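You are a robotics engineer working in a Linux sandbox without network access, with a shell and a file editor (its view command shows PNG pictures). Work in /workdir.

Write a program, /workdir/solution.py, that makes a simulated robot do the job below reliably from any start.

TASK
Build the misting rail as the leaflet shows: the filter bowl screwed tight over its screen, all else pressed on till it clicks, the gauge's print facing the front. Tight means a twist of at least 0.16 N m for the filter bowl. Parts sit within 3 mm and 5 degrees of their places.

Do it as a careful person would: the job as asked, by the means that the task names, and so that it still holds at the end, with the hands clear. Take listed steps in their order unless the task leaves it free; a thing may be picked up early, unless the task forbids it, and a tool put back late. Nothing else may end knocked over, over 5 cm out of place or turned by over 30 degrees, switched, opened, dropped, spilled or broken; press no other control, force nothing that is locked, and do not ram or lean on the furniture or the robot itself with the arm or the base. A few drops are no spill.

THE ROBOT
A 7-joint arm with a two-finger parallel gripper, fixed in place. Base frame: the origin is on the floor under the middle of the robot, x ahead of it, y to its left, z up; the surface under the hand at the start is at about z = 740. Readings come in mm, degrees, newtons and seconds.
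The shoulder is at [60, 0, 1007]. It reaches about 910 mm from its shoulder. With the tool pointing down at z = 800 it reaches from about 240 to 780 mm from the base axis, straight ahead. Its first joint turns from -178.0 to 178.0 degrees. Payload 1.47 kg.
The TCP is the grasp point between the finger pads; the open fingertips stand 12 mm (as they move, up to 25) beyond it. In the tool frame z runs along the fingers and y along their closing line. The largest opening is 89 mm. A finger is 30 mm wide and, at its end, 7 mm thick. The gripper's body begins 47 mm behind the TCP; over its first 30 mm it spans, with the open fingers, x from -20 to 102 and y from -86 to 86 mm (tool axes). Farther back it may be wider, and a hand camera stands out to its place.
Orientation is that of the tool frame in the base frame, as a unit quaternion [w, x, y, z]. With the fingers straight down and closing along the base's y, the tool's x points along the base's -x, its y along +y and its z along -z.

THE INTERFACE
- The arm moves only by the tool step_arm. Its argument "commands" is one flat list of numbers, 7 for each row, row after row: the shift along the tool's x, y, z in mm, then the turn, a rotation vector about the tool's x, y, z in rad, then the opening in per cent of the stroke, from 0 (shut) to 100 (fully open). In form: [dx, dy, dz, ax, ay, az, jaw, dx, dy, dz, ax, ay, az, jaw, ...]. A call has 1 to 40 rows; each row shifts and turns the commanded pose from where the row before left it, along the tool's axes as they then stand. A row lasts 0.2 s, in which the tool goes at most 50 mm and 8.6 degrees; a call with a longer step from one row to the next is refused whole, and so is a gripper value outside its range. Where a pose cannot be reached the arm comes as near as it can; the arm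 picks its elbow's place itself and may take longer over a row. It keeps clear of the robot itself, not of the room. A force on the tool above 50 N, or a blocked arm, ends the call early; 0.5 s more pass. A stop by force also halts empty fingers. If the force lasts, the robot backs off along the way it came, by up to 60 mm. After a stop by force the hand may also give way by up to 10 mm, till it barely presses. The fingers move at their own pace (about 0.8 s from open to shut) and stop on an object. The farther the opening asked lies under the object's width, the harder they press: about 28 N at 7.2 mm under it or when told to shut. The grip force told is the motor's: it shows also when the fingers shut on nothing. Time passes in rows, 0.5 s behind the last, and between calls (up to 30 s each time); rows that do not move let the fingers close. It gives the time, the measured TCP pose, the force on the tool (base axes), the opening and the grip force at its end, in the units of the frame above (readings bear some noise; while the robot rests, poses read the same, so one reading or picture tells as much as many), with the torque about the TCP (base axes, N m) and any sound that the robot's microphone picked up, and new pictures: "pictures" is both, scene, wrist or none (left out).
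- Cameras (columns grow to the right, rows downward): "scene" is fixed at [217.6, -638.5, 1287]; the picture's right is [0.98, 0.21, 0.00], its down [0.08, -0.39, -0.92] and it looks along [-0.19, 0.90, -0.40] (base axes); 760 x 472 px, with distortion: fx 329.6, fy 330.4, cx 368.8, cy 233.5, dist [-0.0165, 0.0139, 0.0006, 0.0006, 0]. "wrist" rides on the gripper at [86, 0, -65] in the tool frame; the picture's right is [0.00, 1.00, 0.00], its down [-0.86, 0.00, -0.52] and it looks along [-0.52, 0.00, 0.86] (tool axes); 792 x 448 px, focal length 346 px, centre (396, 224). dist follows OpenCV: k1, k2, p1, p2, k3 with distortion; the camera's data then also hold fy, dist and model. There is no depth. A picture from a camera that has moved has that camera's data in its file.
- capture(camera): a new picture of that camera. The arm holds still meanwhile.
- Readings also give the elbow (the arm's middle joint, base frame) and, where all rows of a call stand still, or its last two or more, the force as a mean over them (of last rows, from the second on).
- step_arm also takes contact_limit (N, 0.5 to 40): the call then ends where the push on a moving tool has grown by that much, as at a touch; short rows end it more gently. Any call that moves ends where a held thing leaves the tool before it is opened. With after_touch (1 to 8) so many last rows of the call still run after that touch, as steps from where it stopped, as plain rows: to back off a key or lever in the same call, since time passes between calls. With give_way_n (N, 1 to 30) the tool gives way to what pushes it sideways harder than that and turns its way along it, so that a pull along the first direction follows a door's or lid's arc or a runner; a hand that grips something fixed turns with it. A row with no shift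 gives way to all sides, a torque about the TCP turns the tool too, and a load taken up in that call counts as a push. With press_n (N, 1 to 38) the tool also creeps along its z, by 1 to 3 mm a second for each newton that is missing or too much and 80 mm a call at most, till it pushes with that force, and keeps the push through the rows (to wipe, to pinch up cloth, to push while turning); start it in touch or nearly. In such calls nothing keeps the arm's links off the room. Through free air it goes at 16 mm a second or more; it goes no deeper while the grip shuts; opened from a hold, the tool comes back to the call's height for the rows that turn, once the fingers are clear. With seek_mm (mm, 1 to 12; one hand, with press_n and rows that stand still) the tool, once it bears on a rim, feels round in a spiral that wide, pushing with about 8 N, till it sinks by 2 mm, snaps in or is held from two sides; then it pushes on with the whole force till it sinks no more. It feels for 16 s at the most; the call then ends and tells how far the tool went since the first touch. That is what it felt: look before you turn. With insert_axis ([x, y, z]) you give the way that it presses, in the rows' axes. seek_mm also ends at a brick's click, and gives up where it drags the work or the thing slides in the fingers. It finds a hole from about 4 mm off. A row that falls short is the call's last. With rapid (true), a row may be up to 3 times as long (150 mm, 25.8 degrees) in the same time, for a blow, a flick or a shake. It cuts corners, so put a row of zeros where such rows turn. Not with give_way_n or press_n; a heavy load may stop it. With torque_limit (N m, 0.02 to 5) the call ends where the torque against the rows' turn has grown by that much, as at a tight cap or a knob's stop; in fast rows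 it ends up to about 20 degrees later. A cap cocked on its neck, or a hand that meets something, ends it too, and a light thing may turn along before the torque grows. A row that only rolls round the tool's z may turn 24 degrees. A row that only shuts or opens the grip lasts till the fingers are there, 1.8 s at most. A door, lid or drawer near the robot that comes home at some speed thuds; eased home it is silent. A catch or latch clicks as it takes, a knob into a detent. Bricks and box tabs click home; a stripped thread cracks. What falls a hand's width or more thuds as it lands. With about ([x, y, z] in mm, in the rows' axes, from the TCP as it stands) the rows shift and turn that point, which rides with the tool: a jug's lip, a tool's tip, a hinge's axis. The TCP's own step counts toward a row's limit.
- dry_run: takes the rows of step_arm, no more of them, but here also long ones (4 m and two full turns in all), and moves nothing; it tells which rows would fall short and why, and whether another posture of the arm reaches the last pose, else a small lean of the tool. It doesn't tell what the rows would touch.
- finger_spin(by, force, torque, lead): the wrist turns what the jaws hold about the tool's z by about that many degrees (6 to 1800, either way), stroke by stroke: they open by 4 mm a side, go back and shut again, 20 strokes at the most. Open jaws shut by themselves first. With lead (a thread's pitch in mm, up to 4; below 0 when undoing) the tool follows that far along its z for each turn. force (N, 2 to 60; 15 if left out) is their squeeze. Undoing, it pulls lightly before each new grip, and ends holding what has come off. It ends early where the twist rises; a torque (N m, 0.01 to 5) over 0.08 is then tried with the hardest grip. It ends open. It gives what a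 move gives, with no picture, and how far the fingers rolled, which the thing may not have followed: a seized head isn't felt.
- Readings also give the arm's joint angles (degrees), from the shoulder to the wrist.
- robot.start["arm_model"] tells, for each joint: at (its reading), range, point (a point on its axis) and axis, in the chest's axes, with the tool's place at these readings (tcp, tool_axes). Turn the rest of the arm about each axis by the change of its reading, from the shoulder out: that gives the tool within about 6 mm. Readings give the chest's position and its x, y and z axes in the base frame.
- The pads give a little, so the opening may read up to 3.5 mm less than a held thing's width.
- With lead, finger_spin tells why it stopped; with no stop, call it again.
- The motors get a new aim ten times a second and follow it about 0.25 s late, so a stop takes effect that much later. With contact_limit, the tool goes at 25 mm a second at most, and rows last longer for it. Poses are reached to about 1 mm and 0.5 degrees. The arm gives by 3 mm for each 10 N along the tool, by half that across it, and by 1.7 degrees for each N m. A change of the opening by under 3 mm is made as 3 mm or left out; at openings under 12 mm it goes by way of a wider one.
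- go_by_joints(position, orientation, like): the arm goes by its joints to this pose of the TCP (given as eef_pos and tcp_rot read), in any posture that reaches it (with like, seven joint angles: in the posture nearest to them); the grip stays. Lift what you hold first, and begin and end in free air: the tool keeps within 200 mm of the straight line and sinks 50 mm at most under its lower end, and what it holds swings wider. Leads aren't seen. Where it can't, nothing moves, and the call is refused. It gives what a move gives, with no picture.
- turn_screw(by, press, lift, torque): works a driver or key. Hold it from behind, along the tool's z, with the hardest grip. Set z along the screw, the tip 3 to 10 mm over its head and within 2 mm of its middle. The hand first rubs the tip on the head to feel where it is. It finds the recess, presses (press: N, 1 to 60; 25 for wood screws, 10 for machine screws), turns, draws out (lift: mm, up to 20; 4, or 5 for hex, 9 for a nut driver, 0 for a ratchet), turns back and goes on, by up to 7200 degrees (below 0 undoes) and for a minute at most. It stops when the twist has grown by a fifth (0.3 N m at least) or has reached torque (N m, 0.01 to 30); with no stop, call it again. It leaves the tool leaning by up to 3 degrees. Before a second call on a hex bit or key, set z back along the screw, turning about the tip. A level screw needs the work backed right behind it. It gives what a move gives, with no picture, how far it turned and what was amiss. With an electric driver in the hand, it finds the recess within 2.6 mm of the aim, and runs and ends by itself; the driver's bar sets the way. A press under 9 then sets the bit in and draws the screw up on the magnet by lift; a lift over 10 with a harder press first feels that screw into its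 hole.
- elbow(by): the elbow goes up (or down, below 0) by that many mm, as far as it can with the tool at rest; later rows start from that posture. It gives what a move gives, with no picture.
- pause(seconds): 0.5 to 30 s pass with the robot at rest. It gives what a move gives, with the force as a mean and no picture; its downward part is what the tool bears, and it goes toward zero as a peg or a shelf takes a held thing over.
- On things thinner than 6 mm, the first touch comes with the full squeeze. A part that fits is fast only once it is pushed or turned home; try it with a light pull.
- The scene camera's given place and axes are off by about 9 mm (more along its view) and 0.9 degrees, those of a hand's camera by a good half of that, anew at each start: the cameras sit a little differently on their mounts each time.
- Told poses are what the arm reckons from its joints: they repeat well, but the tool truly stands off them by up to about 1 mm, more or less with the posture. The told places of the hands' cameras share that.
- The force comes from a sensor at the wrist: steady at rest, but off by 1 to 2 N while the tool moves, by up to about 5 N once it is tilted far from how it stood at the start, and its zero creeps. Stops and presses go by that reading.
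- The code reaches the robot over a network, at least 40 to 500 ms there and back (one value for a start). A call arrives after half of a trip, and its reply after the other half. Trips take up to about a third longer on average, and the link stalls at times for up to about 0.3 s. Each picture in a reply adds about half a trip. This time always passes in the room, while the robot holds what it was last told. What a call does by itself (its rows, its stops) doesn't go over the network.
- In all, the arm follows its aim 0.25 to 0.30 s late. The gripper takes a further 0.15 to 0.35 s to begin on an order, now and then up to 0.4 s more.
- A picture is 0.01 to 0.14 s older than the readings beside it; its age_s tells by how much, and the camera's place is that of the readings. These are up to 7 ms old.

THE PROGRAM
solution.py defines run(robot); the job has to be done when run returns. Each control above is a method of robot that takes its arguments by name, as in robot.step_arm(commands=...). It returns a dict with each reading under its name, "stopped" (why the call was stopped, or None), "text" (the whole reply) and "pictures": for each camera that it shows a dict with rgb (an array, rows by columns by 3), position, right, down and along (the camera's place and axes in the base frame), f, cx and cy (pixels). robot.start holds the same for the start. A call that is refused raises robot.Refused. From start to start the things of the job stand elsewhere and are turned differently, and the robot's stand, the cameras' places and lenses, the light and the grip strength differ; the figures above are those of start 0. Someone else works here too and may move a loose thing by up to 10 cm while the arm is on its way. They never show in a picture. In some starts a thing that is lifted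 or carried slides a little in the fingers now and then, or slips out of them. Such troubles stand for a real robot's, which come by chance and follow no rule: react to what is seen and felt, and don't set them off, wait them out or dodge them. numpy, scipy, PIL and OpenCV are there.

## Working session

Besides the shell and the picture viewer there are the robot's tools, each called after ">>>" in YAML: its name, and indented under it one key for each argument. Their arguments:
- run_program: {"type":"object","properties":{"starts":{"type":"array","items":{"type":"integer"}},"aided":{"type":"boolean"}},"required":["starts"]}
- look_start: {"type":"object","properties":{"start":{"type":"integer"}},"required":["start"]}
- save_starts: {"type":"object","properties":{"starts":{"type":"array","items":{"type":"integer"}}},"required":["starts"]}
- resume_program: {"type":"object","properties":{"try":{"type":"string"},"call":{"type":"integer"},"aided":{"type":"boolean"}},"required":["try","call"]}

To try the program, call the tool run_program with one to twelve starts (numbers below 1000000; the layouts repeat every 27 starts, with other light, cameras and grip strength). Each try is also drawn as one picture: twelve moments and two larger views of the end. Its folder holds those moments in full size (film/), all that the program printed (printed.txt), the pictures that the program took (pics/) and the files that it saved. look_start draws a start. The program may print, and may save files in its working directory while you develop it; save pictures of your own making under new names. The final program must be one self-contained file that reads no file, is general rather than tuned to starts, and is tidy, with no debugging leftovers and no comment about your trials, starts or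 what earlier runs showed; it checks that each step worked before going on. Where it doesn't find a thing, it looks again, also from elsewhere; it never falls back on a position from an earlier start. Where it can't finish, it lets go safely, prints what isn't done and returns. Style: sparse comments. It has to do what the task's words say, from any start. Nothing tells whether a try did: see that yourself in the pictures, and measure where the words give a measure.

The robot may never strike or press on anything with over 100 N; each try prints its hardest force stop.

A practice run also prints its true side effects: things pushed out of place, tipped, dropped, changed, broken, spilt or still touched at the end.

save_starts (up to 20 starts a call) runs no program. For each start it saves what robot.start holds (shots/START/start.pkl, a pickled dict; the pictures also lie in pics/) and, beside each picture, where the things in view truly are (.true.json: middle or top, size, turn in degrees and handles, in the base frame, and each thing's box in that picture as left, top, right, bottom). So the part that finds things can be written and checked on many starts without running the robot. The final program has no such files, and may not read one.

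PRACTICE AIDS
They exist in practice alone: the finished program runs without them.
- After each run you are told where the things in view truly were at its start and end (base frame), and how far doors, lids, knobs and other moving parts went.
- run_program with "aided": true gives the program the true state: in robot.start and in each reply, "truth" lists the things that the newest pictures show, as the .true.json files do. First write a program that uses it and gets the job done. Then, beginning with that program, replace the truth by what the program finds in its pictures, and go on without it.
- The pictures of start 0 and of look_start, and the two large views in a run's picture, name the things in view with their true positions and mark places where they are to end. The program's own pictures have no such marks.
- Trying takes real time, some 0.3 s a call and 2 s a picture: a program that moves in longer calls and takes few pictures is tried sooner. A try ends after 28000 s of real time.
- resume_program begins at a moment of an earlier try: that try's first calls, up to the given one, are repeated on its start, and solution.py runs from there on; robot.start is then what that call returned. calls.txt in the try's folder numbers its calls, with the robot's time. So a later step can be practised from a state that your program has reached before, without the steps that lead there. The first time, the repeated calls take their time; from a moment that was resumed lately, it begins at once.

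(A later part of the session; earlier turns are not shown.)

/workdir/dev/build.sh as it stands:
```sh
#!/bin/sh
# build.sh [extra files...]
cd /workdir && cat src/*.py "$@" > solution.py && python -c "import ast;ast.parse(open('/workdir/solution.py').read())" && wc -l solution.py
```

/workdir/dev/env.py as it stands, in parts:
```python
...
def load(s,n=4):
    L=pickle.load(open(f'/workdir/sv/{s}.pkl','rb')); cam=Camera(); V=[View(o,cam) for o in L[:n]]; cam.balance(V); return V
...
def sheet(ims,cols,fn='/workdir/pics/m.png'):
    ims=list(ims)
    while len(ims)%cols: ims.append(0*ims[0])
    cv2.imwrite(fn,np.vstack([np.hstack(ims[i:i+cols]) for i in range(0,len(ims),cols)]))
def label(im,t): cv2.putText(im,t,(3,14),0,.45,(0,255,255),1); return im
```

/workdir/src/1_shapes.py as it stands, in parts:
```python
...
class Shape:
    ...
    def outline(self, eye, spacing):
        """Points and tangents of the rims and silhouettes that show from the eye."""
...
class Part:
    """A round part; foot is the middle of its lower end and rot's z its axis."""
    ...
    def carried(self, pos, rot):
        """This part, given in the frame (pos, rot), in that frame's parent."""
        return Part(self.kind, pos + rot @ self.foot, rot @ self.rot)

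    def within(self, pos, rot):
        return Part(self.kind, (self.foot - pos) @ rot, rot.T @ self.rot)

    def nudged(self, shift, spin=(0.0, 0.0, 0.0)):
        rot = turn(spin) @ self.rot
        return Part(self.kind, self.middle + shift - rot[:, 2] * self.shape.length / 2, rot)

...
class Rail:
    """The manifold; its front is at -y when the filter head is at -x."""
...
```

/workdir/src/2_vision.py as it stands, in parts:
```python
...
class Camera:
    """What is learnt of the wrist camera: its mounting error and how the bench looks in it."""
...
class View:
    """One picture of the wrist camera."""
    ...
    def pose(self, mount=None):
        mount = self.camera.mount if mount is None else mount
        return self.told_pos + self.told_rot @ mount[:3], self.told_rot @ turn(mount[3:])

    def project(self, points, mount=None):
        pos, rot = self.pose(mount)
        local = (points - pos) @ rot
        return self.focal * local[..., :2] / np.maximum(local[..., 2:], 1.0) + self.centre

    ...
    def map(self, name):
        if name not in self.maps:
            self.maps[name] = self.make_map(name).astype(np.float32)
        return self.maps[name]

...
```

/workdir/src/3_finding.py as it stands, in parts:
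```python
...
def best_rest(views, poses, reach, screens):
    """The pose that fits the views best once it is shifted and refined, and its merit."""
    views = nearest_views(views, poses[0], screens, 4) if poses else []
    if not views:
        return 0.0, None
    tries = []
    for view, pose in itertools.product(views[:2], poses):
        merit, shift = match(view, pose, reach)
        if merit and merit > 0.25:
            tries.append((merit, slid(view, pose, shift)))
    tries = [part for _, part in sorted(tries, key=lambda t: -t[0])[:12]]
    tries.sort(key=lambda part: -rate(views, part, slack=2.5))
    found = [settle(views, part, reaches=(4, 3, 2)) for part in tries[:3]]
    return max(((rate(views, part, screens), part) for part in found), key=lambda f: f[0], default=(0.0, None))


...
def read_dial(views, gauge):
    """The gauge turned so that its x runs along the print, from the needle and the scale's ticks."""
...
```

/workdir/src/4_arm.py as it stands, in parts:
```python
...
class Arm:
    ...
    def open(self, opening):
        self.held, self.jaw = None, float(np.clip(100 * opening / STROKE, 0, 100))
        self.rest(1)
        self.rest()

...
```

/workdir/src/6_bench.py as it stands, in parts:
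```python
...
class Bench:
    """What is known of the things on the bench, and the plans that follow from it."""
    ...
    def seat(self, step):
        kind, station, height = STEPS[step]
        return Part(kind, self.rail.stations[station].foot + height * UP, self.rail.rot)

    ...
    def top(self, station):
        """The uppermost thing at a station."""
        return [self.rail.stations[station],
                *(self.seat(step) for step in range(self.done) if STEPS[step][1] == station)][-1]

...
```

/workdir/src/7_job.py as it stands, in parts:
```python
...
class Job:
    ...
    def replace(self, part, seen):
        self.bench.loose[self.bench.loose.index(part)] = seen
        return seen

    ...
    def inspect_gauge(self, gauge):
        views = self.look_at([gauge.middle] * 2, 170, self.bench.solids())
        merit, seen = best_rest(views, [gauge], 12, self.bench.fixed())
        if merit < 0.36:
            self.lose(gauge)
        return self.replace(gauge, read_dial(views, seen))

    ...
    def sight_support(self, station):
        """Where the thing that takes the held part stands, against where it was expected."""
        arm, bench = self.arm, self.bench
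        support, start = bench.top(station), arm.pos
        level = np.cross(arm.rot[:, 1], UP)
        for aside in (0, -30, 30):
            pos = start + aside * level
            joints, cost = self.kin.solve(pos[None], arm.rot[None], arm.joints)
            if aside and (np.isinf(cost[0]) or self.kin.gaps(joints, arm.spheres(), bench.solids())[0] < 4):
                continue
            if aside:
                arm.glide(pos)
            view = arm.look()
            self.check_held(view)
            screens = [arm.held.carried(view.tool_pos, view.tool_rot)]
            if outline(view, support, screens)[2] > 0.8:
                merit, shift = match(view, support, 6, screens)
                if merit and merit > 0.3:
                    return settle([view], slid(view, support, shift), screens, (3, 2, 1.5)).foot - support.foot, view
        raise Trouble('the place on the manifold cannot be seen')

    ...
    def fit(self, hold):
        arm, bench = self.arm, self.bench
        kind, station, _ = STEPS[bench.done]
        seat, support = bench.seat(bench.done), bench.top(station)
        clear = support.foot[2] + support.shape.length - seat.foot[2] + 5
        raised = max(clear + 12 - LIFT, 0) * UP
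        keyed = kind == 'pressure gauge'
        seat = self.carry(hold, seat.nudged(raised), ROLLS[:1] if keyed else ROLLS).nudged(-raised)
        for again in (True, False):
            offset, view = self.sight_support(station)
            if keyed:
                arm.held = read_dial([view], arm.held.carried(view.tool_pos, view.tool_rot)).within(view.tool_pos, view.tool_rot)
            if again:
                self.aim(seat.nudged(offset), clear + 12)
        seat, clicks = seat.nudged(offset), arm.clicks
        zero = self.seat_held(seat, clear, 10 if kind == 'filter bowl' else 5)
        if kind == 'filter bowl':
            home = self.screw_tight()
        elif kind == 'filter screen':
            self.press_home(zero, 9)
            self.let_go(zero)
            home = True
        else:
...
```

>>> run_program:
  starts: [3]

```text
start 3: the program ran to its end; ended at 795 s after 454 calls; force stops 0; side effects: none; picture: runs/018_start3/film.png
truly, at the start (base frame, mm): mist manifold middle [195.0, 619.0, 768.0], turned -179.0 degrees; filter screen middle [-84.0, 602.0, 757.0], turned -46.0 degrees; filter bowl middle [27.0, 459.0, 767.0], turned 33.0 degrees; valve wheel middle [84.0, 534.0, 753.0], turned -83.0 degrees; pressure gauge middle [-1.0, 526.0, 755.0], turned 97.0 degrees; long riser middle [136.0, 453.0, 808.0], turned -10.0 degrees; blue nozzle middle [429.0, 493.0, 750.0], turned 97.0 degrees; short riser middle [266.0, 432.0, 788.0], turned -10.0 degrees; orange nozzle middle [349.0, 480.0, 750.0], turned 90.0 degrees; short riser middle [223.0, 439.0, 788.0], turned -10.0 degrees; orange nozzle middle [370.0, 407.0, 750.0], turned -78.0 degrees; long riser middle [179.0, 446.0, 808.0], turned -10.0 degrees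; blue nozzle middle [272.0, 532.0, 750.0], turned 64.0 degrees
truly, at the end (base frame, mm): mist manifold middle [195.0, 619.0, 768.0], turned -179.0 degrees; filter screen middle [326.0, 620.0, 801.0], turned -85.0 degrees; filter bowl middle [327.0, 620.0, 804.0], turned 8.0 degrees; valve wheel middle [272.0, 620.0, 789.0], turned -42.0 degrees; pressure gauge middle [217.0, 619.0, 791.0], turned -180.0 degrees; long riser middle [136.0, 453.0, 808.0], turned -9.0 degrees; blue nozzle middle [429.0, 493.0, 750.0], turned 97.0 degrees; short riser middle [125.0, 618.0, 810.0], turned 12.0 degrees; orange nozzle middle [349.0, 480.0, 750.0], turned 90.0 degrees; short riser middle [83.0, 617.0, 810.0], turned -8.0 degrees; orange nozzle middle [370.0, 407.0, 750.0], turned -78.0 degrees; long riser middle [36.0, 491.0, 793.0], turned 2.0 degrees; blue nozzle middle [272.0, 532.0, 750.0], turned 64.0 degrees; peg strip middle [201.0, 442.0, 753.0], turned -9.0 degrees; pink seedling pot middle [-225.0, 528.0, 787.0], turned 81.0 degrees; yellow seedling pot middle [-225.0, 628.0, 787.0], turned 90.0 degrees
 feel False left [ 0.6  0.  -0.2] F [-0.2 -0.1  0.2]
[638]   held #54 m0.78 dfoot(tool) [-0.1  0.1 -0.3] tip 0.1
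[645]   feel True left [0.2 0.1 8.3] F [0.3 0.1 0.5]
[645]   bear 0.5: moved [0. 0. 0.] F [ 0.3  0.  -0.1] 0s
[650] set_down  -> None long riser@[ 36.7 492.8 740. ] 
[650] plan (long riser@[ 36.7 492.8 740. ] long riser@[166.2 619.1 776. ] ()) -> (hold(0,w16,c1.9) . . None)  
[655] sight  -> (0.79 long riser@[ 36.6 492.  740. ]) #55 
[665]   shut 15.7
[671]   held #56 m0.72 dfoot(tool) [0.1 0.6 0. ] tip 0.2
[671] sight_support  -> ([-0.  0.  0.] .)  
[674]   held #57 m0.72 dfoot(tool) [-0.1  0.   0.1] tip 0.2
long riser: the place on the manifold cannot be seen
[679]   feel False left [ 0.1 -0.2 -0.7] F [0.2 0.4 0.2]
[684]   held #58 m0.74 dfoot(tool) [-0.1 -0.5  0.3] tip 0.0
[692]   feel True left [1.  0.8 7.8] F [0.3 0.2 0.7]
[692]   bear 0.5: moved [0. 0. 0.] F [0.1 0.3 0.6] 0s
[697] set_down  -> None long riser@[ 36.  492.5 740. ] 
[697] plan (long riser@[ 36.  492.5 740. ] long riser@[166.2 619.1 776. ] ()) -> (hold(0,w16,c1.9) . . None)  
[702] sight  -> (0.79 long riser@[ 35.8 491.3 740. ]) #59 
[712]   shut 15.7
[718]   held #60 m0.72 dfoot(tool) [-0.1  0.6 -0.1] tip 0.0
[718] sight_support  -> ([ 0. -0.  0.] .)  
[724]   held #61 m0.72 dfoot(tool) [ 0.1 -0.2  0.1] tip 0.2
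long riser: the place on the manifold cannot be seen
[729]   feel False left [0.1 0.  0.8] F [0.3 0.1 0.1]
[733]   held #62 m0.76 dfoot(tool) [-0.3 -0.   0.1] tip 0.1
[741]   feel True left [0.3 0.5 8.9] F [0.3 0.2 0.5]
[741]   bear 0.5: moved [0. 0. 0.] F [0.2 0.  0.3] 0s
[746] set_down  -> None long riser@[ 36.3 492.  740. ] 
[746] plan (long riser@[ 36.3 492.  740. ] long riser@[166.2 619.1 776. ] ()) -> (hold(0,w16,c1.9) . . None)  
[750] sight  -> (0.79 long riser@[ 36.  491.6 740. ]) #63 
[761]   shut 15.7
[767]   held #64 m0.69 dfoot(tool) [0.2 0.6 0.2] tip 0.1
[767] sight_support  -> ([-0.3 -0.1  0. ] .)  
[771]   held #65 m0.69 dfoot(tool) [-0.1 -0.2  0.4] tip 0.4
long riser: the place on the manifold cannot be seen
[776]   feel False left [ 0.1  0.1 -0.9] F [0.1 0.2 0.1]
[780]   held #66 m0.73 dfoot(tool) [-0.4 -0.   0.5] tip 0.0
[788]   feel True left [0.7 0.6 8.4] F [-0.   0.3  0.5]
[788]   bear 0.5: moved [0. 0. 0.] F [ 0.1 -0.   0.3] 0s
[792] set_down  -> None long riser@[ 36.  492.3 740. ] 
Stopped: the place on the manifold cannot be seen. Not fitted: long riser, long riser, orange nozzle, orange nozzle, blue nozzle, blue nozzle
[794] END done 6 cpu 39
```

```bash
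cd /workdir && wc -l src/*.py && head -128 runs/018_start3/printed.txt | cut -c1-170
```

```text
  240 src/1_shapes.py
  259 src/2_vision.py
  315 src/3_finding.py
  283 src/4_arm.py
  111 src/5_grasps.py
  144 src/6_bench.py
  415 src/7_job.py
 1767 total
[65] adopt  -> None [] 10s
[88] survey () -> None rail [191.2 619.4 180.8] mount [ 4.   6.   2.9  0.2 -0.5 -0.1] lf 2 spots 595 missing [] 17s
[88] plan (filter screen@[-84.5 601.5 740. ] filter screen@[326.3 621.2 784. ] ()) -> (hold(0,w19,c0.5) . . None)  
[100] sight  -> (0.52 filter screen@[-84.1 601.8 740. ]) #19 
[110]   shut 18.8
[116]   held #20 m0.51 dfoot(tool) [ 0.5 -0.3 -1.2] tip -0.0
[116] sight_support  -> ([-0.1 -0.   0. ] .)  
[122]   held #21 m0.54 dfoot(tool) [ 0.1 -0.1 -0.3] tip 0.0
[122] sight_support  -> ([-0.2 -0.   0. ] .)  
[130]   feel True left [0.4 0.3 4. ] F [-0.1  0.   0.3]
[133]   bear 5: moved [-0.1  0.5  0.2] F [0.4 0.2 4.3] 2s
[134]   bear 9: moved [0.  0.1 0. ] F [-0.5 -1.8  8.3] 1s
[135]   LANDED filter screen lean 0 err x -0.3 y 0.4 z 1.3
[135]   bear 0.5: moved [0. 0. 0.] F [0.6 2.2 0.8] 0s
[140] plan (filter bowl@[ 26.6 459.6 740. ] filter bowl@[326.3 621.2 777. ] ()) -> (hold(0,w38,c0.4) . . None)  
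[148] sight  -> (0.57 filter bowl@[ 27.1 459.9 740. ]) #22 
[158]   shut 36.8
[165]   held #23 m0.59 dfoot(tool) [-0.4  0.5  0.5] tip -0.7
[168]   held #24 m0.58 dfoot(tool) [-0.3 -0.3 -0.1] tip -0.1
[172]   held #25 m0.58 dfoot(tool) [0.4 0.1 0.1] tip 0.0
[172] sight_support  -> ([-0.4 -0.4  0. ] .)  
[179]   held #26 m0.58 dfoot(tool) [ 0.2  0.1 -0.2] tip 0.1
[182]   held #27 m0.55 dfoot(tool) [ 0.1 -0.2 -0.1] tip -0.1
[185]   held #28 m0.58 dfoot(tool) [-0.2  0.   0.2] tip 0.0
[185] sight_support  -> ([-0.4 -0.5  0. ] .)  
[195]   feel True left [0.6 0.7 8.4] F [ 1.3  4.3 -0.4]
[198]   bear 5: moved [0. 0. 0.] F [-0.9 -1.8  6.1] 4s
[281]    ! None the twist at the wrist rose to the torque asked for
[284] screw_tight  -> True 817.1 
[284] plan (valve wheel@[ 83.7 534.3 740. ] valve wheel@[271.2 620.5 776. ] ()) -> (hold(0,w32,c1.3) . . None)  
[293] sight  -> (0.37 valve wheel@[ 84.2 534.3 740. ]) #29 
[303]   shut 32.8
[310]   held #30 m0.53 dfoot(tool) [-0.3  0.3  0.4] tip 0.8
[310] sight_support  -> ([ 0.3 -0.2  0. ] .)  
[316]   held #31 m0.53 dfoot(tool) [0.  0.1 0.5] tip 0.3
[316] sight_support  -> ([ 0.3 -0.1  0. ] .)  
[324]   feel True left [0.7 0.4 3.5] F [ 0.4 -0.1  0.4]
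[325]   bear 5: moved [ 0.2  0.4 -0.3] F [ 0.1 -1.2  4. ] 1s
[327]    ! snap None
[327]   bear 30: moved [ 0.4 -0.4 -1.4] F [-0.1 -1.8  9.8] 2s
[331]   LANDED valve wheel lean -2 err x 1.1 y 0.2 z -0.9
[331]   bear 0.5: moved [0. 0. 0.] F [0.6 0.7 1.1] 0s
[343]   dial 97.0 (was 0.0)
[343] plan (pressure gauge@[ -1.7 526.  740. ] pressure gauge@[216.2 619.7 776. ] ()) -> (hold(0,w40,c0.8) . . None)  
[349] sight  -> (0.48 pressure gauge@[ -1.7 525.8 740. ]) #34 
[359]   shut 40.0
[367]   held #35 m0.56 dfoot(tool) [-0.1  0.4 -0. ] tip -0.2
[367] sight_support  -> ([ 0.  -0.2  0. ] .)  
[367]   dial -179.1 (was -179.1)
[371]   held #36 m0.58 dfoot(tool) [-0.2 -0.  -0.4] tip 0.1
[371] sight_support  -> ([ 0.1 -0.1  0. ] .)  
[371]   dial -179.1 (was -179.1)
[376]   feel True left [0.2 0.  4.5] F [-0.1 -0.2  0.3]
[377]   bear 5: moved [ 0.   0.1 -0.1] F [-0.5 -2.3  5. ] 1s
[382]    ! snap None
[382]   bear 30: moved [ 0.2 -0.5 -1.4] F [ 0.1 -1.8 16.3] 5s
[390]   LANDED pressure gauge lean -0 err x 0.4 y -0.0 z 0.2
[390]   bear 0.5: moved [0. 0. 0.] F [-0.5 -2.4  1.5] 0s
[394] plan (short riser@[265.2 431.8 755. ] short riser@[124.2 618.5 776. ] ()) -> (hold(0,w16,c1.9) . . None)  
[406] sight  -> (0.68 short riser@[265.5 432.  755. ]) #37 
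[414]   shut 15.7
[421]   held #38 m0.61 dfoot(tool) [ 0.1 -0.5  0. ] tip -0.3
[421] sight_support  -> ([0.1 0.  0. ] .)  
[427]   held #39 m0.58 dfoot(tool) [-0.2  0.2 -0.2] tip 0.1
[427] sight_support  -> ([-0.2 -0.2  0. ] .)  
[434]   feel True left [-0.4  0.   4.4] F [-0.4 -0.3  0.1]
[436]   bear 5: moved [ 0.   0.2 -0.1] F [-0.4 -2.3  4.2] 1s
[440]    ! snap None
[440]   bear 30: moved [-0.1 -0.6 -1.2] F [-0.3 -5.  18.6] 5s
[444]   LANDED short riser lean -0 err x 0.4 y -0.6 z 0.0
[444]   bear 0.5: moved [0. 0. 0.] F [-0.5  2.3  1.6] 0s
[449] plan (short riser@[221.8 439.2 755. ] short riser@[ 82.2 618.  776. ] ()) -> (hold(-15,w16,c1.9) . . None)  
[456] sight  -> (0.67 short riser@[222.1 439.3 755. ]) #40 
[466]   shut 15.9
[475]   held #41 m0.64 dfoot(tool) [ 0.  -0.1 -0.4] tip 0.0
[475] sight_support  -> ([0.1 0.  0. ] .)  
[480]   held #42 m0.62 dfoot(tool) [ 0.2 -0.2 -0.4] tip 0.0
[480] sight_support  -> ([0.1 0.1 0. ] .)  
[489]   feel True left [0.5 0.3 5.5] F [-0.2  0.1  0.9]
[491]   bear 5: moved [-0.1  0.1 -0.1] F [-0.1 -0.4  5.1] 2s
[495]    ! snap None
[495]   bear 30: moved [-0.3 -0.1 -1.4] F [ 0.4 -2.9 15.1] 4s
[499]   LANDED short riser lean -15 err x -0.4 y -0.1 z 0.5
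[499]   bear 0.5: moved [0. 0. 0.] F [-0.   0.9  0.8] 0s
[504] plan (long riser@[178.4 446.6 755. ] long riser@[166.2 619.1 776. ] ()) -> (hold(0,w16,c1.9) . . None)  
[512] sight  -> (0.76 long riser@[178.8 446.5 755. ]) #43 
[522]   shut 15.7
[527]   held #44 m0.76 dfoot(tool) [-0.   0.6  0. ] tip 0.1
[527] sight_support  -> ([-0.  -0.2  0. ] .)  
[533]   held #45 m0.75 dfoot(tool) [-0.  -0.1  0.2] tip 0.1
long riser: the place on the manifold cannot be seen
[538]   feel False left [ 0.1 -0.6 -0.4] F [-0.1 -0.2  0. ]
[542]   held #46 m0.79 dfoot(tool) [ 0.4  0.  -0.3] tip -0.0
[547]   feel True left [0.  0.5 8.9] F [ 0.3 -0.2  0.7]
[547]   bear 0.5: moved [0. 0. 0.] F [ 0.1 -0.4  0.5] 0s
[552] set_down  -> None long riser@[ 36.  492.5 740. ] 
[552] plan (long riser@[ 36.  492.5 740. ] long riser@[166.2 619.1 776. ] ()) -> (hold(0,w16,c1.9) . . None)  
[557] sight  -> (0.78 long riser@[ 35.9 492.  740. ]) #47 
[567]   shut 15.7
[574]   held #48 m0.73 dfoot(tool) [-0.3  0.5 -0.2] tip 0.1
[574] sight_support  -> ([ 0.2 -0.2  0. ] .)  
[579]   held #49 m0.73 dfoot(tool) [-0.  -0.   0.2] tip 0.2
long riser: the place on the manifold cannot be seen
[585]   feel False left [ 0.  -0.7 -1.2] F [ 0.1 -0.1  0.2]
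[589]   held #50 m0.77 dfoot(tool) [-0.2  0.3 -0.1] tip -0.0
[596]   feel True left [-0.1 -0.4  8.3] F [0.  0.1 0.7]
[596]   bear 0.5: moved [0. 0. 0.] F [0.1 0.3 0.6] 0s
[602] set_down  -> None long riser@[ 36.4 491.9 740. ] 
[602] plan (long riser@[ 36.4 491.9 740. ] long riser@[166.2 619.1 776. ] ()) -> (hold(0,w16,c1.9) . . None)  
[606] sight  -> (0.79 long riser@[ 35.5 490.6 740. ]) #51 
[616]   shut 15.7
[623]   held #52 m0.71 dfoot(tool) [-0.1  0.5 -0.1] tip -0.0
[623] sight_support  -> ([ 0.1 -0.1  0. ] .)  
[629]   held #53 m0.73 dfoot(tool) [ 0.1 -0.   0.8] tip 0.2
long riser: the place on the manifold cannot be seen
[634]   feel False left [ 0.6  0.  -0.2] F [-0.2 -0.1  0.2]
[638]   held #54 m0.78 dfoot(tool) [-0.1  0.1 -0.3] tip 0.1
[645]   feel True left [0.2 0.1 8.3] F [0.3 0.1 0.5]
[645]   bear 0.5: moved [0. 0. 0.] F [ 0.3  0.  -0.1] 0s
[650] set_down  -> None long riser@[ 36.7 492.8 740. ] 
[650] plan (long riser@[ 36.7 492.8 740. ] long riser@[166.2 619.1 776. ] ()) -> (hold(0,w16,c1.9) . . None)  
[655] sight  -> (0.79 long riser@[ 36.6 492.  740. ]) #55 
[665]   shut 15.7
[671]   held #56 m0.72 dfoot(tool) [0.1 0.6 0. ] tip 0.2
[671] sight_support  -> ([-0.  0.  0.] .)  
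[674]   held #57 m0.72 dfoot(tool) [-0.1  0.   0.1] tip 0.2
long riser: the place on the manifold cannot be seen
[679]   feel False left [ 0.1 -0.2 -0.7] F [0.2 0.4 0.2]
```

```bash
cd /workdir && cat > dev/lv.py <<'E'
exec(open('/workdir/dev/env.py').read())
def rundir(r): return sorted(glob.glob(f'/workdir/runs/*{r}'))[-1]
_C={}
def getview(r,i):
    d=rundir(r)
    if d not in _C: _C[d]=pickle.load(open(d+'/L.pkl','rb'))
    e=dict(_C[d][i]); w=dict(e['pictures']['wrist']); w['rgb']=cv2.imdecode(w['rgb'],1); e['pictures']={'wrist':w}
    cam=Camera(); cam.mount=e['dev']['mount'].copy(); cam.bench=e['dev']['bench']; v=View(e,cam); D=e['dev']
    v.held=D['held'] and Part(*D['held']); v.loose=[Part(*p) for p in D['loose']]; v.who=D['who']
    b=Bench(None); b.rail=None if D['rail'] is None else Rail(*D['rail']); b.done=D['done']; b.loose=v.loose; v.b=b
    return v
def overlay(v,sc=1.0):
    im=cv2.resize((255*(v.rgb[...,::-1]/255.)**.8).astype(np.uint8),None,fx=sc,fy=sc,interpolation=cv2.INTER_CUBIC)
    P=v.loose+([v.held.carried(v.tool_pos,v.tool_rot)] if v.held else [])+([v.b.top(i) for i in range(7)] if v.b.rail else [])
    for p in P:
        if (p.middle-v.pose()[0])@v.pose()[1][:,2]<30: continue
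        for u in (v.project(p.foot+outline(v,p,(),6)[0]@p.rot.T)+.5)*sc-.5: cv2.circle(im,(int(u[0]*8),int(u[1]*8)),6,(0,255,0),-1,cv2.LINE_AA,3)
    return im
if __name__=='__main__':
    r=sys.argv[1]; mode=sys.argv[2]; ims=[]
    for i in map(int,sys.argv[3:]):
        v=getview(r,i)
        ims.append(label(overlay(v,1.6)[:560,353:913].copy() if mode=='c' else overlay(v,.8),f"{i} {v.who[-2]}"))
    sheet(ims,min(len(ims),3))
E
python dev/lv.py 018_start3 c 19 23 29 30 34 45
```

```text
(no output)
```

View /workdir/pics/m.png

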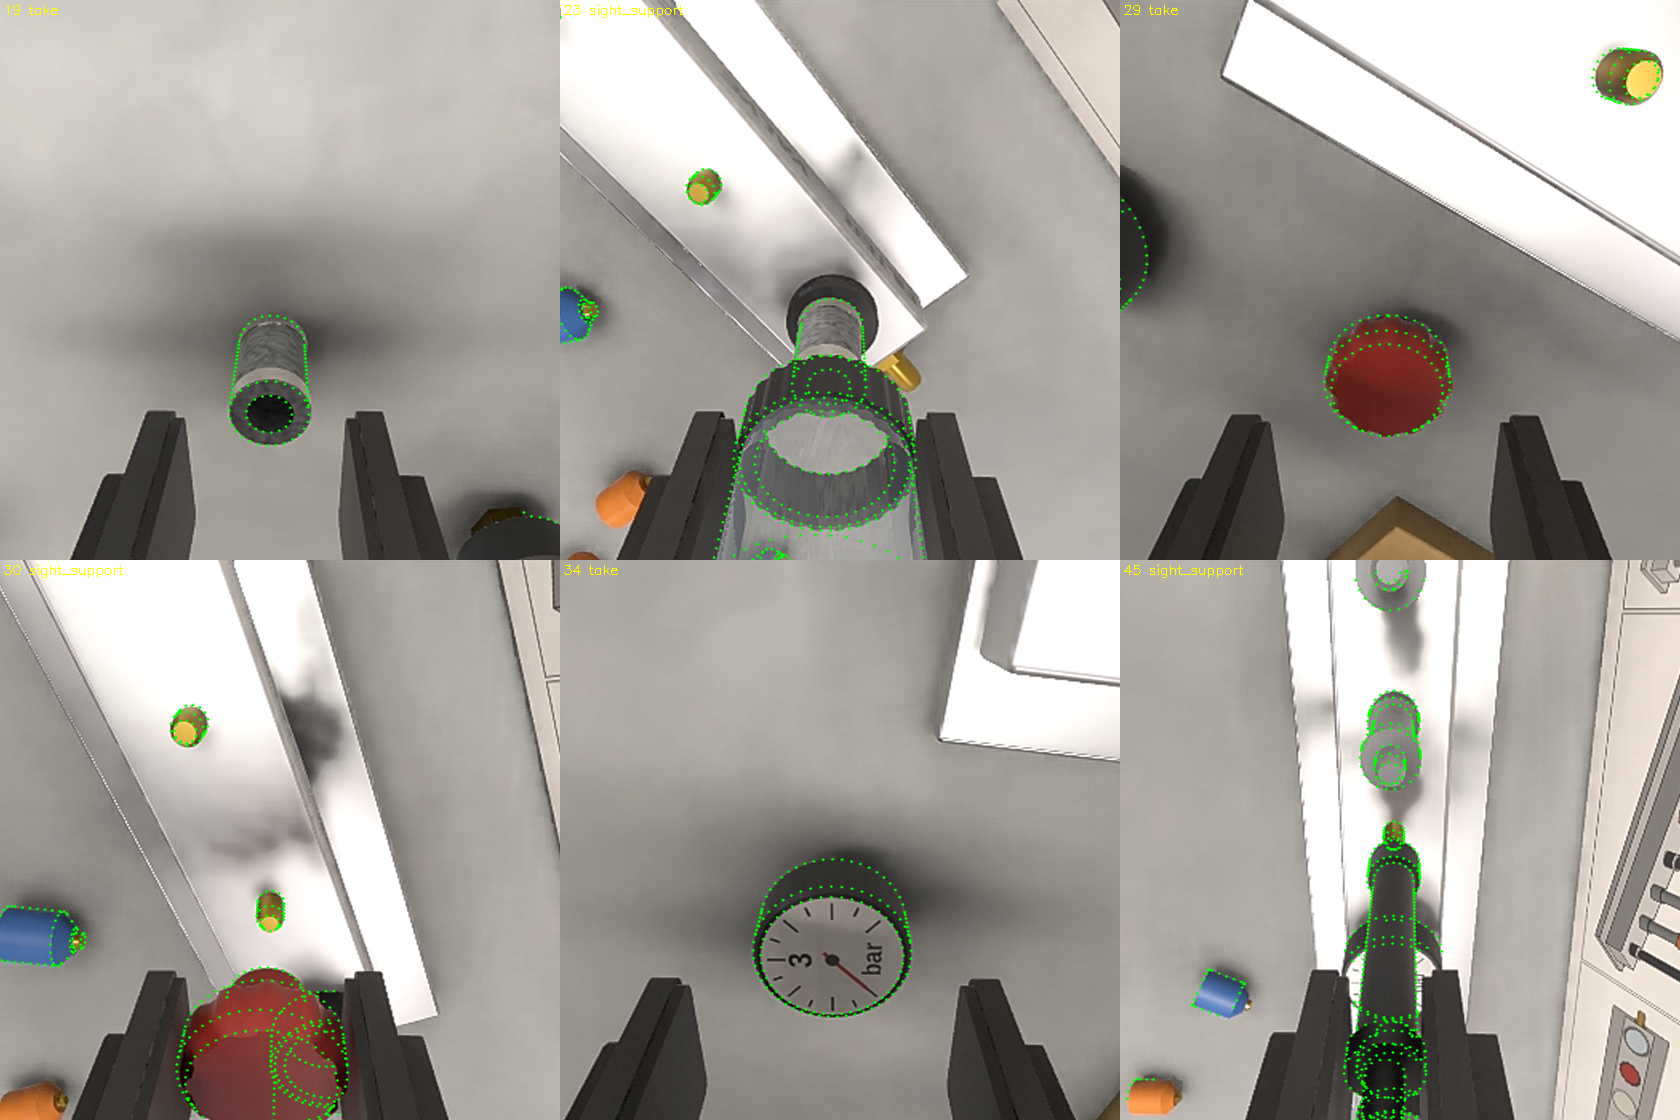

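```bash
cd /workdir && python - <<'E'
p='src/7_job.py'; s=open(p).read()
a=s.index("        for again in (True, False):"); b=s.index("        seat, clicks = seat.nudged(offset)")
s=s[:a]+'''        offset, view = self.sight_support(station)
        if keyed:
            pose = view.tool_pos, view.tool_rot
            arm.held = read_dial([view], arm.held.carried(*pose)).within(*pose)
'''+s[b:]
s=s.replace("[2] > 0.8:","[2] > 0.6:").replace("if merit < 0.36:","if merit < 0.28:")
open(p,'w').write(s)
p='src/3_finding.py'; s=open(p).read()
s=s.replace("if merit and merit > 0.25:","if merit and merit > 0.22:")
open(p,'w').write(s)
E
dev/build.sh dev/debug.py
```

```text
1850 solution.py
```

>>> run_program:
  starts: [3,21]

```text
start 3: the program ran to its end; ended at 1501 s after 950 calls; force stops 0; side effects: none; picture: runs/019_start3/film.png
truly, at the start (base frame, mm): mist manifold middle [195.0, 619.0, 768.0], turned -179.0 degrees; filter screen middle [-84.0, 602.0, 757.0], turned -46.0 degrees; filter bowl middle [27.0, 459.0, 767.0], turned 33.0 degrees; valve wheel middle [84.0, 534.0, 753.0], turned -83.0 degrees; pressure gauge middle [-1.0, 526.0, 755.0], turned 97.0 degrees; long riser middle [136.0, 453.0, 808.0], turned -10.0 degrees; blue nozzle middle [429.0, 493.0, 750.0], turned 97.0 degrees; short riser middle [266.0, 432.0, 788.0], turned -10.0 degrees; orange nozzle middle [349.0, 480.0, 750.0], turned 90.0 degrees; short riser middle [223.0, 439.0, 788.0], turned -10.0 degrees; orange nozzle middle [370.0, 407.0, 750.0], turned -78.0 degrees; long riser middle [179.0, 446.0, 808.0], turned -10.0 degrees; blue nozzle middle [272.0, 532.0, 750.0], turned 64.0 degrees
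truly, at the end (base frame, mm): mist manifold middle [195.0, 619.0, 768.0], turned -179.0 degrees; filter screen middle [326.0, 619.0, 801.0], turned -73.0 degrees; filter bowl middle [327.0, 620.0, 804.0], turned 9.0 degrees; valve wheel middle [272.0, 619.0, 789.0], turned -43.0 degrees; pressure gauge middle [217.0, 619.0, 791.0], turned -179.0 degrees; long riser middle [41.0, 617.0, 830.0], turned 2.0 degrees; blue nozzle middle [429.0, 493.0, 750.0], turned 97.0 degrees; short riser middle [125.0, 618.0, 810.0], turned 8.0 degrees; orange nozzle middle [36.0, 492.0, 750.0], turned -30.0 degrees; short riser middle [83.0, 617.0, 810.0], turned -8.0 degrees; orange nozzle middle [-61.0, 588.0, 750.0], turned -151.0 degrees; long riser middle [167.0, 618.0, 830.0], turned -9.0 degrees; blue nozzle middle [272.0, 532.0, 750.0], turned 64.0 degrees; yellow seedling pot middle [-225.0, 628.0, 787.0], turned 90.0 degrees; pink seedling pot middle [-225.0, 528.0, 787.0], turned 81.0 degrees; blue seedling pot middle [-210.0, 428.0, 787.0], turned 99.0 degrees
 F [-0.7  1.4  0.5]
[1354]   bear 5: moved [ 0.   0.1 -1.8] F [-0.4 -0.2  4.6] 1s
[1355]   bear 0: moved [-0.1  0.   1.6] F [-0.2  1.1  0.5] 1s
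[1364]   feel True left [-0.1  0.2 15.1] F [-0.2  0.  -0.3]
[1365]   bear 5: moved [ 0.1 -0.1 -0.2] F [-0.2 -1.4  4.7] 1s
[1366]   bear 0: moved [ 0.1 -1.   0.9] F [-0.2 -0.1  0.2] 1s
[1374]   feel True left [-0.6  0.2 15.2] F [-0.5  0.1 -0.1]
[1376]   bear 5: moved [ 0.1  0.4 -0.1] F [-0.2 -1.5  4.2] 1s
[1377]   bear 0: moved [ 0.1 -0.9  0.1] F [-0.   0.3  0.4] 1s
[1382]   feel True left [-0.4  0.4 15.1] F [-0.3  0.3 -0.3]
[1384]   bear 5: moved [ 0.1  0.3 -0.2] F [-0.1 -0.3  4. ] 1s
[1385]   bear 0: moved [ 0.2 -0.9  0.1] F [-0.1  0.6  0.8] 1s
[1393]   feel True left [ 0.2  0.5 14.8] F [-0.7  0.2 -0.4]
[1394]   bear 5: moved [ 0.   0.4 -0.1] F [ 0.3 -1.1  4.5] 1s
[1395]   bear 0: moved [ 0.  -1.   1.1] F [ 0.1 -0.   0.3] 1s
[1404]   feel True left [ 0.1  0.9 15.1] F [-0.4  0.1 -0.4]
[1405]   bear 5: moved [ 0.1  0.4 -0.1] F [-0.1 -1.6  4.4] 1s
[1406]   bear 0: moved [ 0.2 -1.   0.1] F [-0.1  0.1  0.6] 1s
[1414]   feel True left [-0.1  0.4 15.9] F [-0.3  0.1 -0.4]
[1416]   bear 5: moved [-0.3  0.3 -0.1] F [-0.2 -1.6  4.3] 1s
[1417]   bear 0: moved [ 0.1 -0.9  0.1] F [-0.   0.1  1. ] 1s
[1425]   feel True left [ 0.4  0.6 15.6] F [-0.5  0.1 -0.4]
[1426]   bear 5: moved [ 0.   0.4 -0.2] F [-0.3 -1.5  4.3] 1s
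[1428]   bear 0: moved [ 0.2 -1.   0.1] F [-0.3  0.   0.6] 1s
[1436]   feel True left [ 0.1  0.4 15. ] F [-0.3  0.2  0.2]
[1438]   bear 5: moved [ 0.1  0.4 -0.3] F [-0.3 -0.8  4.9] 2s
[1439]   bear 0: moved [ 0.1 -1.1  0.5] F [0.1 0.2 1. ] 1s
[1448]   feel True left [ 0.   0.1 15.5] F [-0.7  0.4 -0.3]
[1449]   bear 5: moved [ 0.2  0.2 -0.1] F [ 0.3 -0.4  4.3] 1s
[1451]   bear 0: moved [ 0.3 -0.8  1.2] F [0.2 0.1 0.1] 2s
[1460]   feel True left [ 0.4 -0.5 14.9] F [-0.5  0.5 -0.2]
[1461]   bear 5: moved [ 0.1  0.4 -0.2] F [ 0.  -1.2  4.4] 1s
[1462]   bear 0: moved [ 0.  -1.3  0.3] F [0.  0.2 0.4] 1s
orange nozzle: the orange nozzle does not go onto its place
[1469]   feel False left [-0.3  1.1  0.4] F [-0.6  0.3 -0.8]
[1486]   held #57 m0.40 dfoot(tool) [-1.4 -0.3  0.7] tip 0.0
[1494]   feel True left [-0.3 -0.1  8.7] F [-0.6  0.3 -0.5]
[1494]   bear 0.5: moved [0. 0. 0.] F [ 0.1 -0.4  0.8] 0s
[1499] set_down  -> None orange nozzle@[-66.8 599.3 750. ]/[0.5, -0.87, 0.0] 
Stopped: the orange nozzle does not go onto its place. Not fitted: orange nozzle, orange nozzle, blue nozzle, blue nozzle
[1501] END done 8 cpu 65

start 21: the program ran to its end; ended at 123 s after 69 calls; force stops 0; side effects: none; picture: runs/019_start21/film.png
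truly, at the start (base frame, mm): mist manifold middle [622.0, 329.0, 768.0], turned -90.0 degrees; filter screen middle [654.0, 550.0, 757.0], turned -155.0 degrees; filter bowl middle [718.0, 559.0, 759.0], turned -9.0 degrees; valve wheel middle [478.0, 489.0, 753.0], turned 112.0 degrees; pressure gauge middle [493.0, 562.0, 755.0], turned -139.0 degrees; long riser middle [526.0, 415.0, 808.0], turned -99.0 degrees; blue nozzle middle [701.0, 214.0, 750.0], turned 149.0 degrees; short riser middle [506.0, 285.0, 788.0], turned -99.0 degrees; orange nozzle middle [412.0, 151.0, 750.0], turned -101.0 degrees; short riser middle [512.0, 328.0, 788.0], turned -99.0 degrees; orange nozzle middle [443.0, 49.0, 750.0], turned -135.0 degrees; long riser middle [519.0, 372.0, 808.0], turned -99.0 degrees; blue nozzle middle [449.0, 316.0, 750.0], turned -106.0 degrees; peg strip middle [516.0, 350.0, 753.0], turned -99.0 degrees
truly, at the end (base frame, mm): mist manifold middle [622.0, 329.0, 768.0], turned -90.0 degrees; filter screen middle [654.0, 550.0, 757.0], turned -155.0 degrees; filter bowl middle [718.0, 559.0, 759.0], turned -9.0 degrees; valve wheel middle [478.0, 489.0, 753.0], turned 112.0 degrees; pressure gauge middle [493.0, 562.0, 755.0], turned -139.0 degrees; long riser middle [526.0, 415.0, 808.0], turned -99.0 degrees; blue nozzle middle [701.0, 214.0, 750.0], turned 149.0 degrees; short riser middle [506.0, 285.0, 788.0], turned -99.0 degrees; orange nozzle middle [412.0, 151.0, 750.0], turned -101.0 degrees; short riser middle [512.0, 328.0, 788.0], turned -99.0 degrees; orange nozzle middle [443.0, 49.0, 750.0], turned -135.0 degrees; long riser middle [519.0, 372.0, 808.0], turned -99.0 degrees; blue nozzle middle [449.0, 316.0, 750.0], turned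 -106.0 degrees
Stopped: the manifold was not found. Not fitted: filter screen, filter bowl, valve wheel, pressure gauge, short riser, short riser, long riser, long riser, orange nozzle, orange nozzle, blue nozzle, blue nozzle
[123] END done 0 cpu 13
```

```bash
cd /workdir; sed -i "s|^def _say(\*a): .*|_F = open('log.txt', 'w')\ndef _say(*a): print(f\"[{_J[0].arm.clock:.0f}]\", *a, flush=True, file=_F)\nimport builtins as _bi\ndef print(*a, **k):\n    _bi.print(*a, **k)\n    if 'file' not in k: _bi.print('>>>', *a, file=_F, flush=True)|" dev/debug.py; grep -n -m1 -A22 "plan (orange" runs/019_start3/printed.txt | cut -c1-170; python dev/lv.py 019_start3 c 39 40 41 42 43 44
```

```text
92:[552] plan (orange nozzle@[348.4 466.7 750. ]/[0.01, 1.0, 0.0] orange nozzle@[124.2 618.6 831. ] ()) -> (hold(-105,w20,c1.1) . . orange nozzle@[354.8 515.7 750. ]/[-0.
93-[566] sight  -> (0.69 orange nozzle@[348.6 467.3 750. ]/[0.0, 1.0, 0.0]) #39 
94-[576]   shut 20.0
95-[583]   held #40 m0.51 dfoot(tool) [ 0.4 -0.5  0.3] tip 0.0
96-[591]   feel True left [0.2 0.5 8.4] F [ 0.2 -0.   0.7]
97-[591]   bear 0.5: moved [0. 0. 0.] F [0.3 0.  0.4] 0s
98-[596] set_down  -> None orange nozzle@[355.2 516.5 750. ]/[-0.5, -0.87, 0.0] 
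99-[596] plan (orange nozzle@[355.2 516.5 750. ]/[-0.5, -0.87, 0.0] orange nozzle@[124.2 618.6 831. ] ()) -> (hold(-45,w20,c2.0) . . None)  3s
100-[606] sight  -> (0.65 orange nozzle@[360.1 513.5 750. ]/[-0.5, -0.87, 0.0]) #41 
101-[606] plan (orange nozzle@[360.1 513.5 750. ]/[-0.5, -0.87, 0.0] orange nozzle@[124.2 618.6 831. ] ()) -> (hold(-45,w20,c2.0) . . None)  3s
102-[613] sight  -> (0.63 orange nozzle@[360.1 513.8 750. ]/[-0.51, -0.86, 0.0]) #42 
103-[623]   shut 19.7
104-orange nozzle: go_by_joints was refused: it found no way there; nothing moved
105-[630]   feel False left [-0.1 -0.5 -0.6] F [ 0.2 -0.2  0.2]
106-[635]   held #43 m0.39 dfoot(tool) [-0.6 -0.8  0.5] tip 0.0
107-[643]   feel True left [0.4 0.1 8.8] F [-0.  -0.4  1. ]
108-[643]   bear 0.5: moved [0. 0. 0.] F [-0.4 -0.   0.7] 0s
109-[648] set_down  -> None orange nozzle@[354.7 515.8 750. ]/[-0.5, -0.87, 0.0] 
110-[648] plan (orange nozzle@[354.7 515.8 750. ]/[-0.5, -0.87, 0.0] orange nozzle@[124.2 618.6 831. ] ()) -> (hold(-45,w20,c2.0) . . None)  3s
111-[655] sight  -> (0.64 orange nozzle@[354.6 516.  750. ]/[-0.48, -0.88, 0.0]) #44 
112-[665]   shut 19.7
113-orange nozzle: go_by_joints was refused: it found no way there; nothing moved
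114-[673]   feel False left [0.4 0.6 0.3] F [ 0.4 -0.   0.2]
```

View /workdir/pics/m.png

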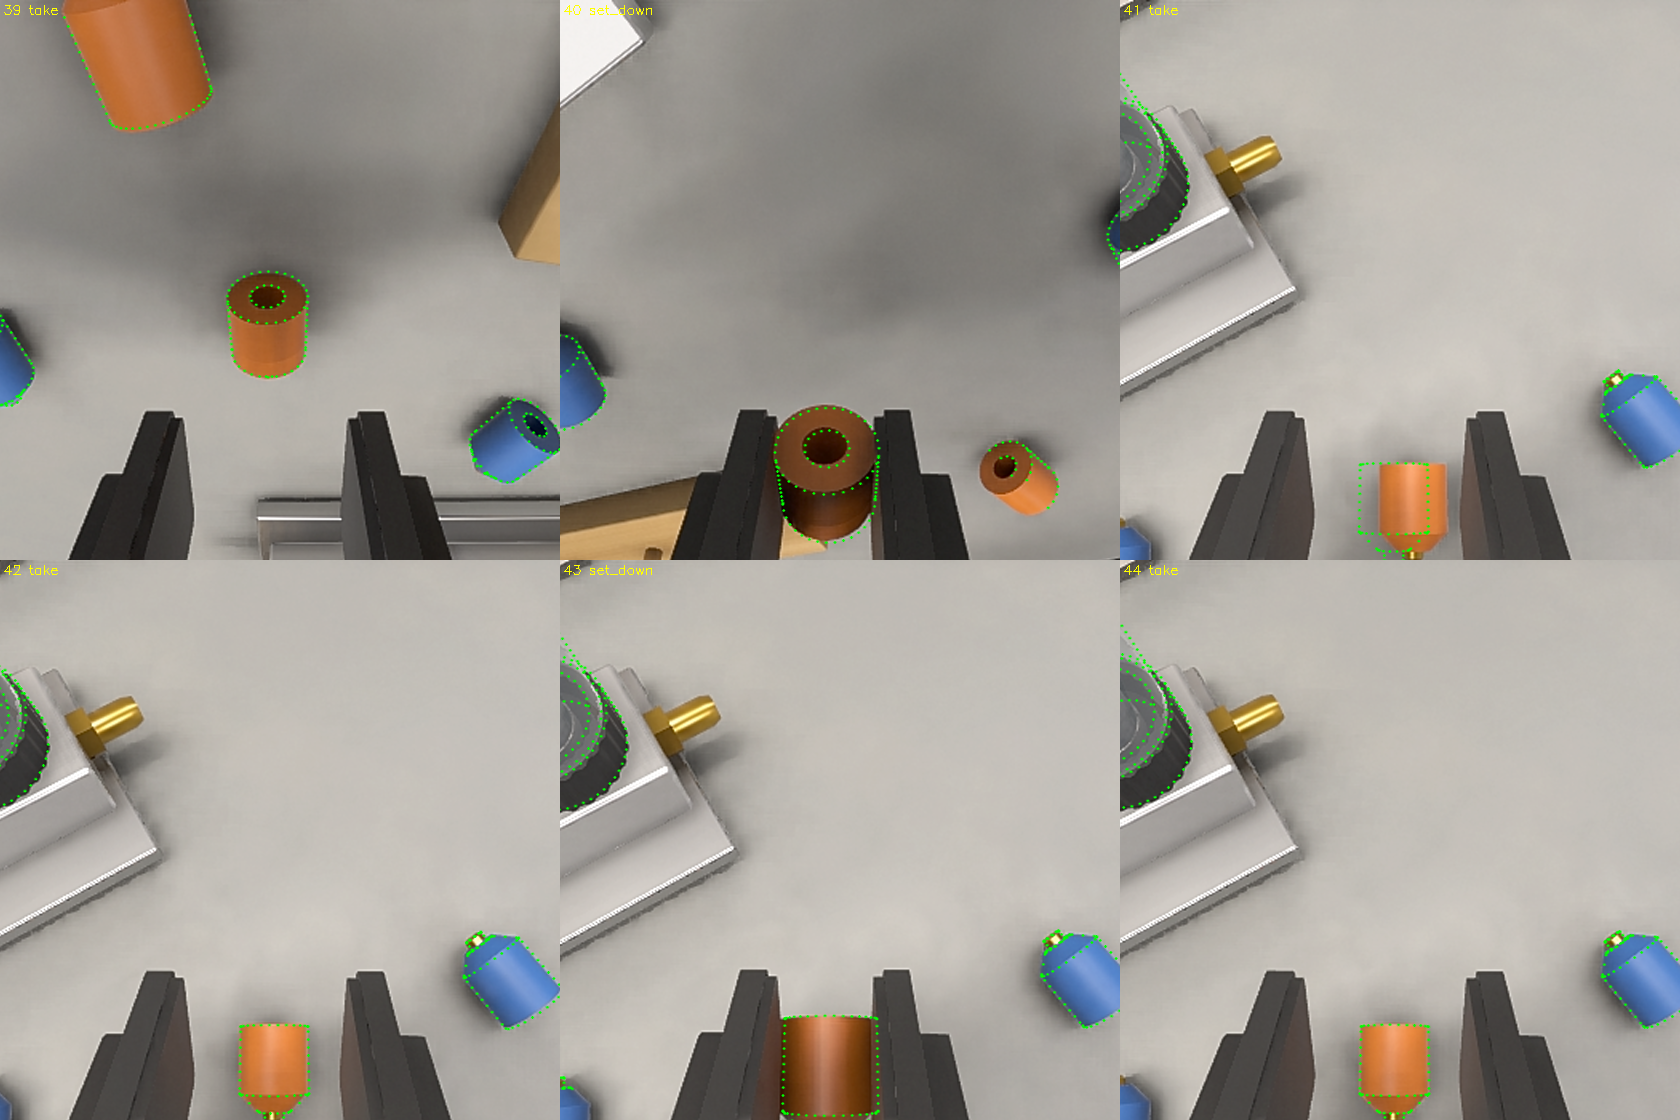

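```bash
cd /workdir && sed -n '115,175p' runs/019_start3/printed.txt | grep -v "bear 0" | cut -c1-190; python dev/lv.py 019_start3 c 49 50 51 52 55 56
```

```text
[679]   held #45 m0.47 dfoot(tool) [-0.7 -0.8  0.9] tip -0.0
[687]   feel True left [0.1 0.4 8.5] F [ 0.3 -0.6  0.7]
[692] set_down  -> None orange nozzle@[ 42.8 503.9 750. ]/[-0.5, -0.87, 0.0] 
[692] plan (orange nozzle@[367.2 419.8 750. ]/[0.2, -0.98, 0.0] orange nozzle@[124.2 618.6 831. ] ()) -> (hold(-45,w20,c2.0) . . None)  3s
[705] sight  -> (0.63 orange nozzle@[367. 420. 750.]/[0.21, -0.98, 0.0]) #46 
[715]   shut 20.0
orange nozzle: go_by_joints was refused: it found no way there; nothing moved
[723]   feel False left [ 0.1 -1.5  0. ] F [ 0.2 -0.1  0.3]
[726]   held #47 m0.48 dfoot(tool) [-0.9  0.1  0.8] tip 0.0
[734]   feel True left [-0.3  0.   7.9] F [-0.3  0.1  0.2]
[739] set_down  -> None orange nozzle@[334.3 504.2 750. ]/[1.0, 0.0, 0.0] 
[739] plan (orange nozzle@[334.3 504.2 750. ]/[1.0, 0.0, 0.0] orange nozzle@[124.2 618.6 831. ] ()) -> (hold(-45,w20,c2.0) . . None)  3s
[746] sight  -> (0.67 orange nozzle@[334.2 498.4 750. ]/[1.0, -0.01, 0.0]) #48 
[746] plan (orange nozzle@[334.2 498.4 750. ]/[1.0, -0.01, 0.0] orange nozzle@[124.2 618.6 831. ] ()) -> (hold(-45,w20,c2.0) . . None)  3s
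[753] sight  -> (0.66 orange nozzle@[333.9 498.7 750. ]/[1.0, -0.0, 0.0]) #49 
[763]   shut 19.7
[777]   held #50 m0.28 dfoot(tool) [-1.  -0.   0.8] tip 0.0
[777] sight_support  -> ([-0. -1.  0.] .)  
[784]   feel True left [ 0.6  0.3 11.7] F [ 0.1 -0.2  0.4]
[787]   bear 5: moved [ 0.1 -0.2 -1.3] F [-0.2 -0.5  3.9] 2s
[796]   feel True left [ 0.5  0.7 15.3] F [-0.3 -0.1  0.2]
[799]   bear 5: moved [ 0.   0.4 -0.2] F [-0.2 -0.8  4.9] 2s
[809]   feel True left [ 0.1  0.1 13.7] F [-0.1 -0.1  0.4]
[814]   bear 5: moved [-0.4 -1.2 -3.7] F [-0.1 -0.2  4.5] 5s
[824]   feel True left [-0.3  0.  15.4] F [-0.   0.   0.3]
[825]   bear 5: moved [ 0.1  0.5 -0.2] F [-0.4 -1.2  4. ] 1s
[834]   feel True left [ 0.1 -0.6 15.3] F [-0.2  0.   0.4]
[835]   bear 5: moved [ 0.1  0.5 -0.1] F [-0.1 -1.3  3.9] 1s
[845]   feel True left [ 0.2  0.6 14.8] F [0.  0.1 0.4]
[846]   bear 5: moved [ 0.1  0.5 -0.1] F [-0.3 -0.5  4.1] 1s
[856]   feel True left [ 0.2  0.5 13.6] F [-0.6  1.4  0.5]
[858]   bear 5: moved [-0.5  1.4 -3.4] F [-0.3  0.1  4.2] 2s
[868]   feel True left [ 0.1  0.3 14.4] F [-0.1  0.2  0.1]
[869]   bear 5: moved [ 0.   0.4 -0.1] F [-0.3 -1.4  4.2] 1s
[878]   feel True left [ 0.3  0.2 14.7] F [-0.1 -0.1  0.1]
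[879]   bear 5: moved [0.1 0.6 0. ] F [-0.2 -1.2  4.2] 1s
[889]   feel True left [-0.3  0.4 15.8] F [-0.2  0.1  0.4]
[890]   bear 5: moved [ 0.   0.5 -0.5] F [-0.4 -1.4  4. ] 1s
[900]   feel True left [ 0.2  0.4 14.3] F [ 0.  -0.1  0.2]
[902]   bear 5: moved [-0.1  0.2  0. ] F [-0.3 -0.5  5.1] 2s
[912]   feel True left [ 0.1  0.8 15.4] F [-0.2 -0.3  0.5]
[914]   bear 5: moved [ 0.   0.3 -0.1] F [ 0.2 -0.9  5.2] 2s
[924]   feel True left [-0.1  0.6 15.1] F [-0.1 -0.2  0.1]
[925]   bear 5: moved [-0.2  0.3 -0.2] F [ 0.1 -0.5  4. ] 1s
[934]   feel True left [-0.6  0.6 15.5] F [-0.  -0.2 -0.1]
[935]   bear 5: moved [ 0.2  0.3 -0.2] F [-0.2 -0.2  4. ] 1s
```

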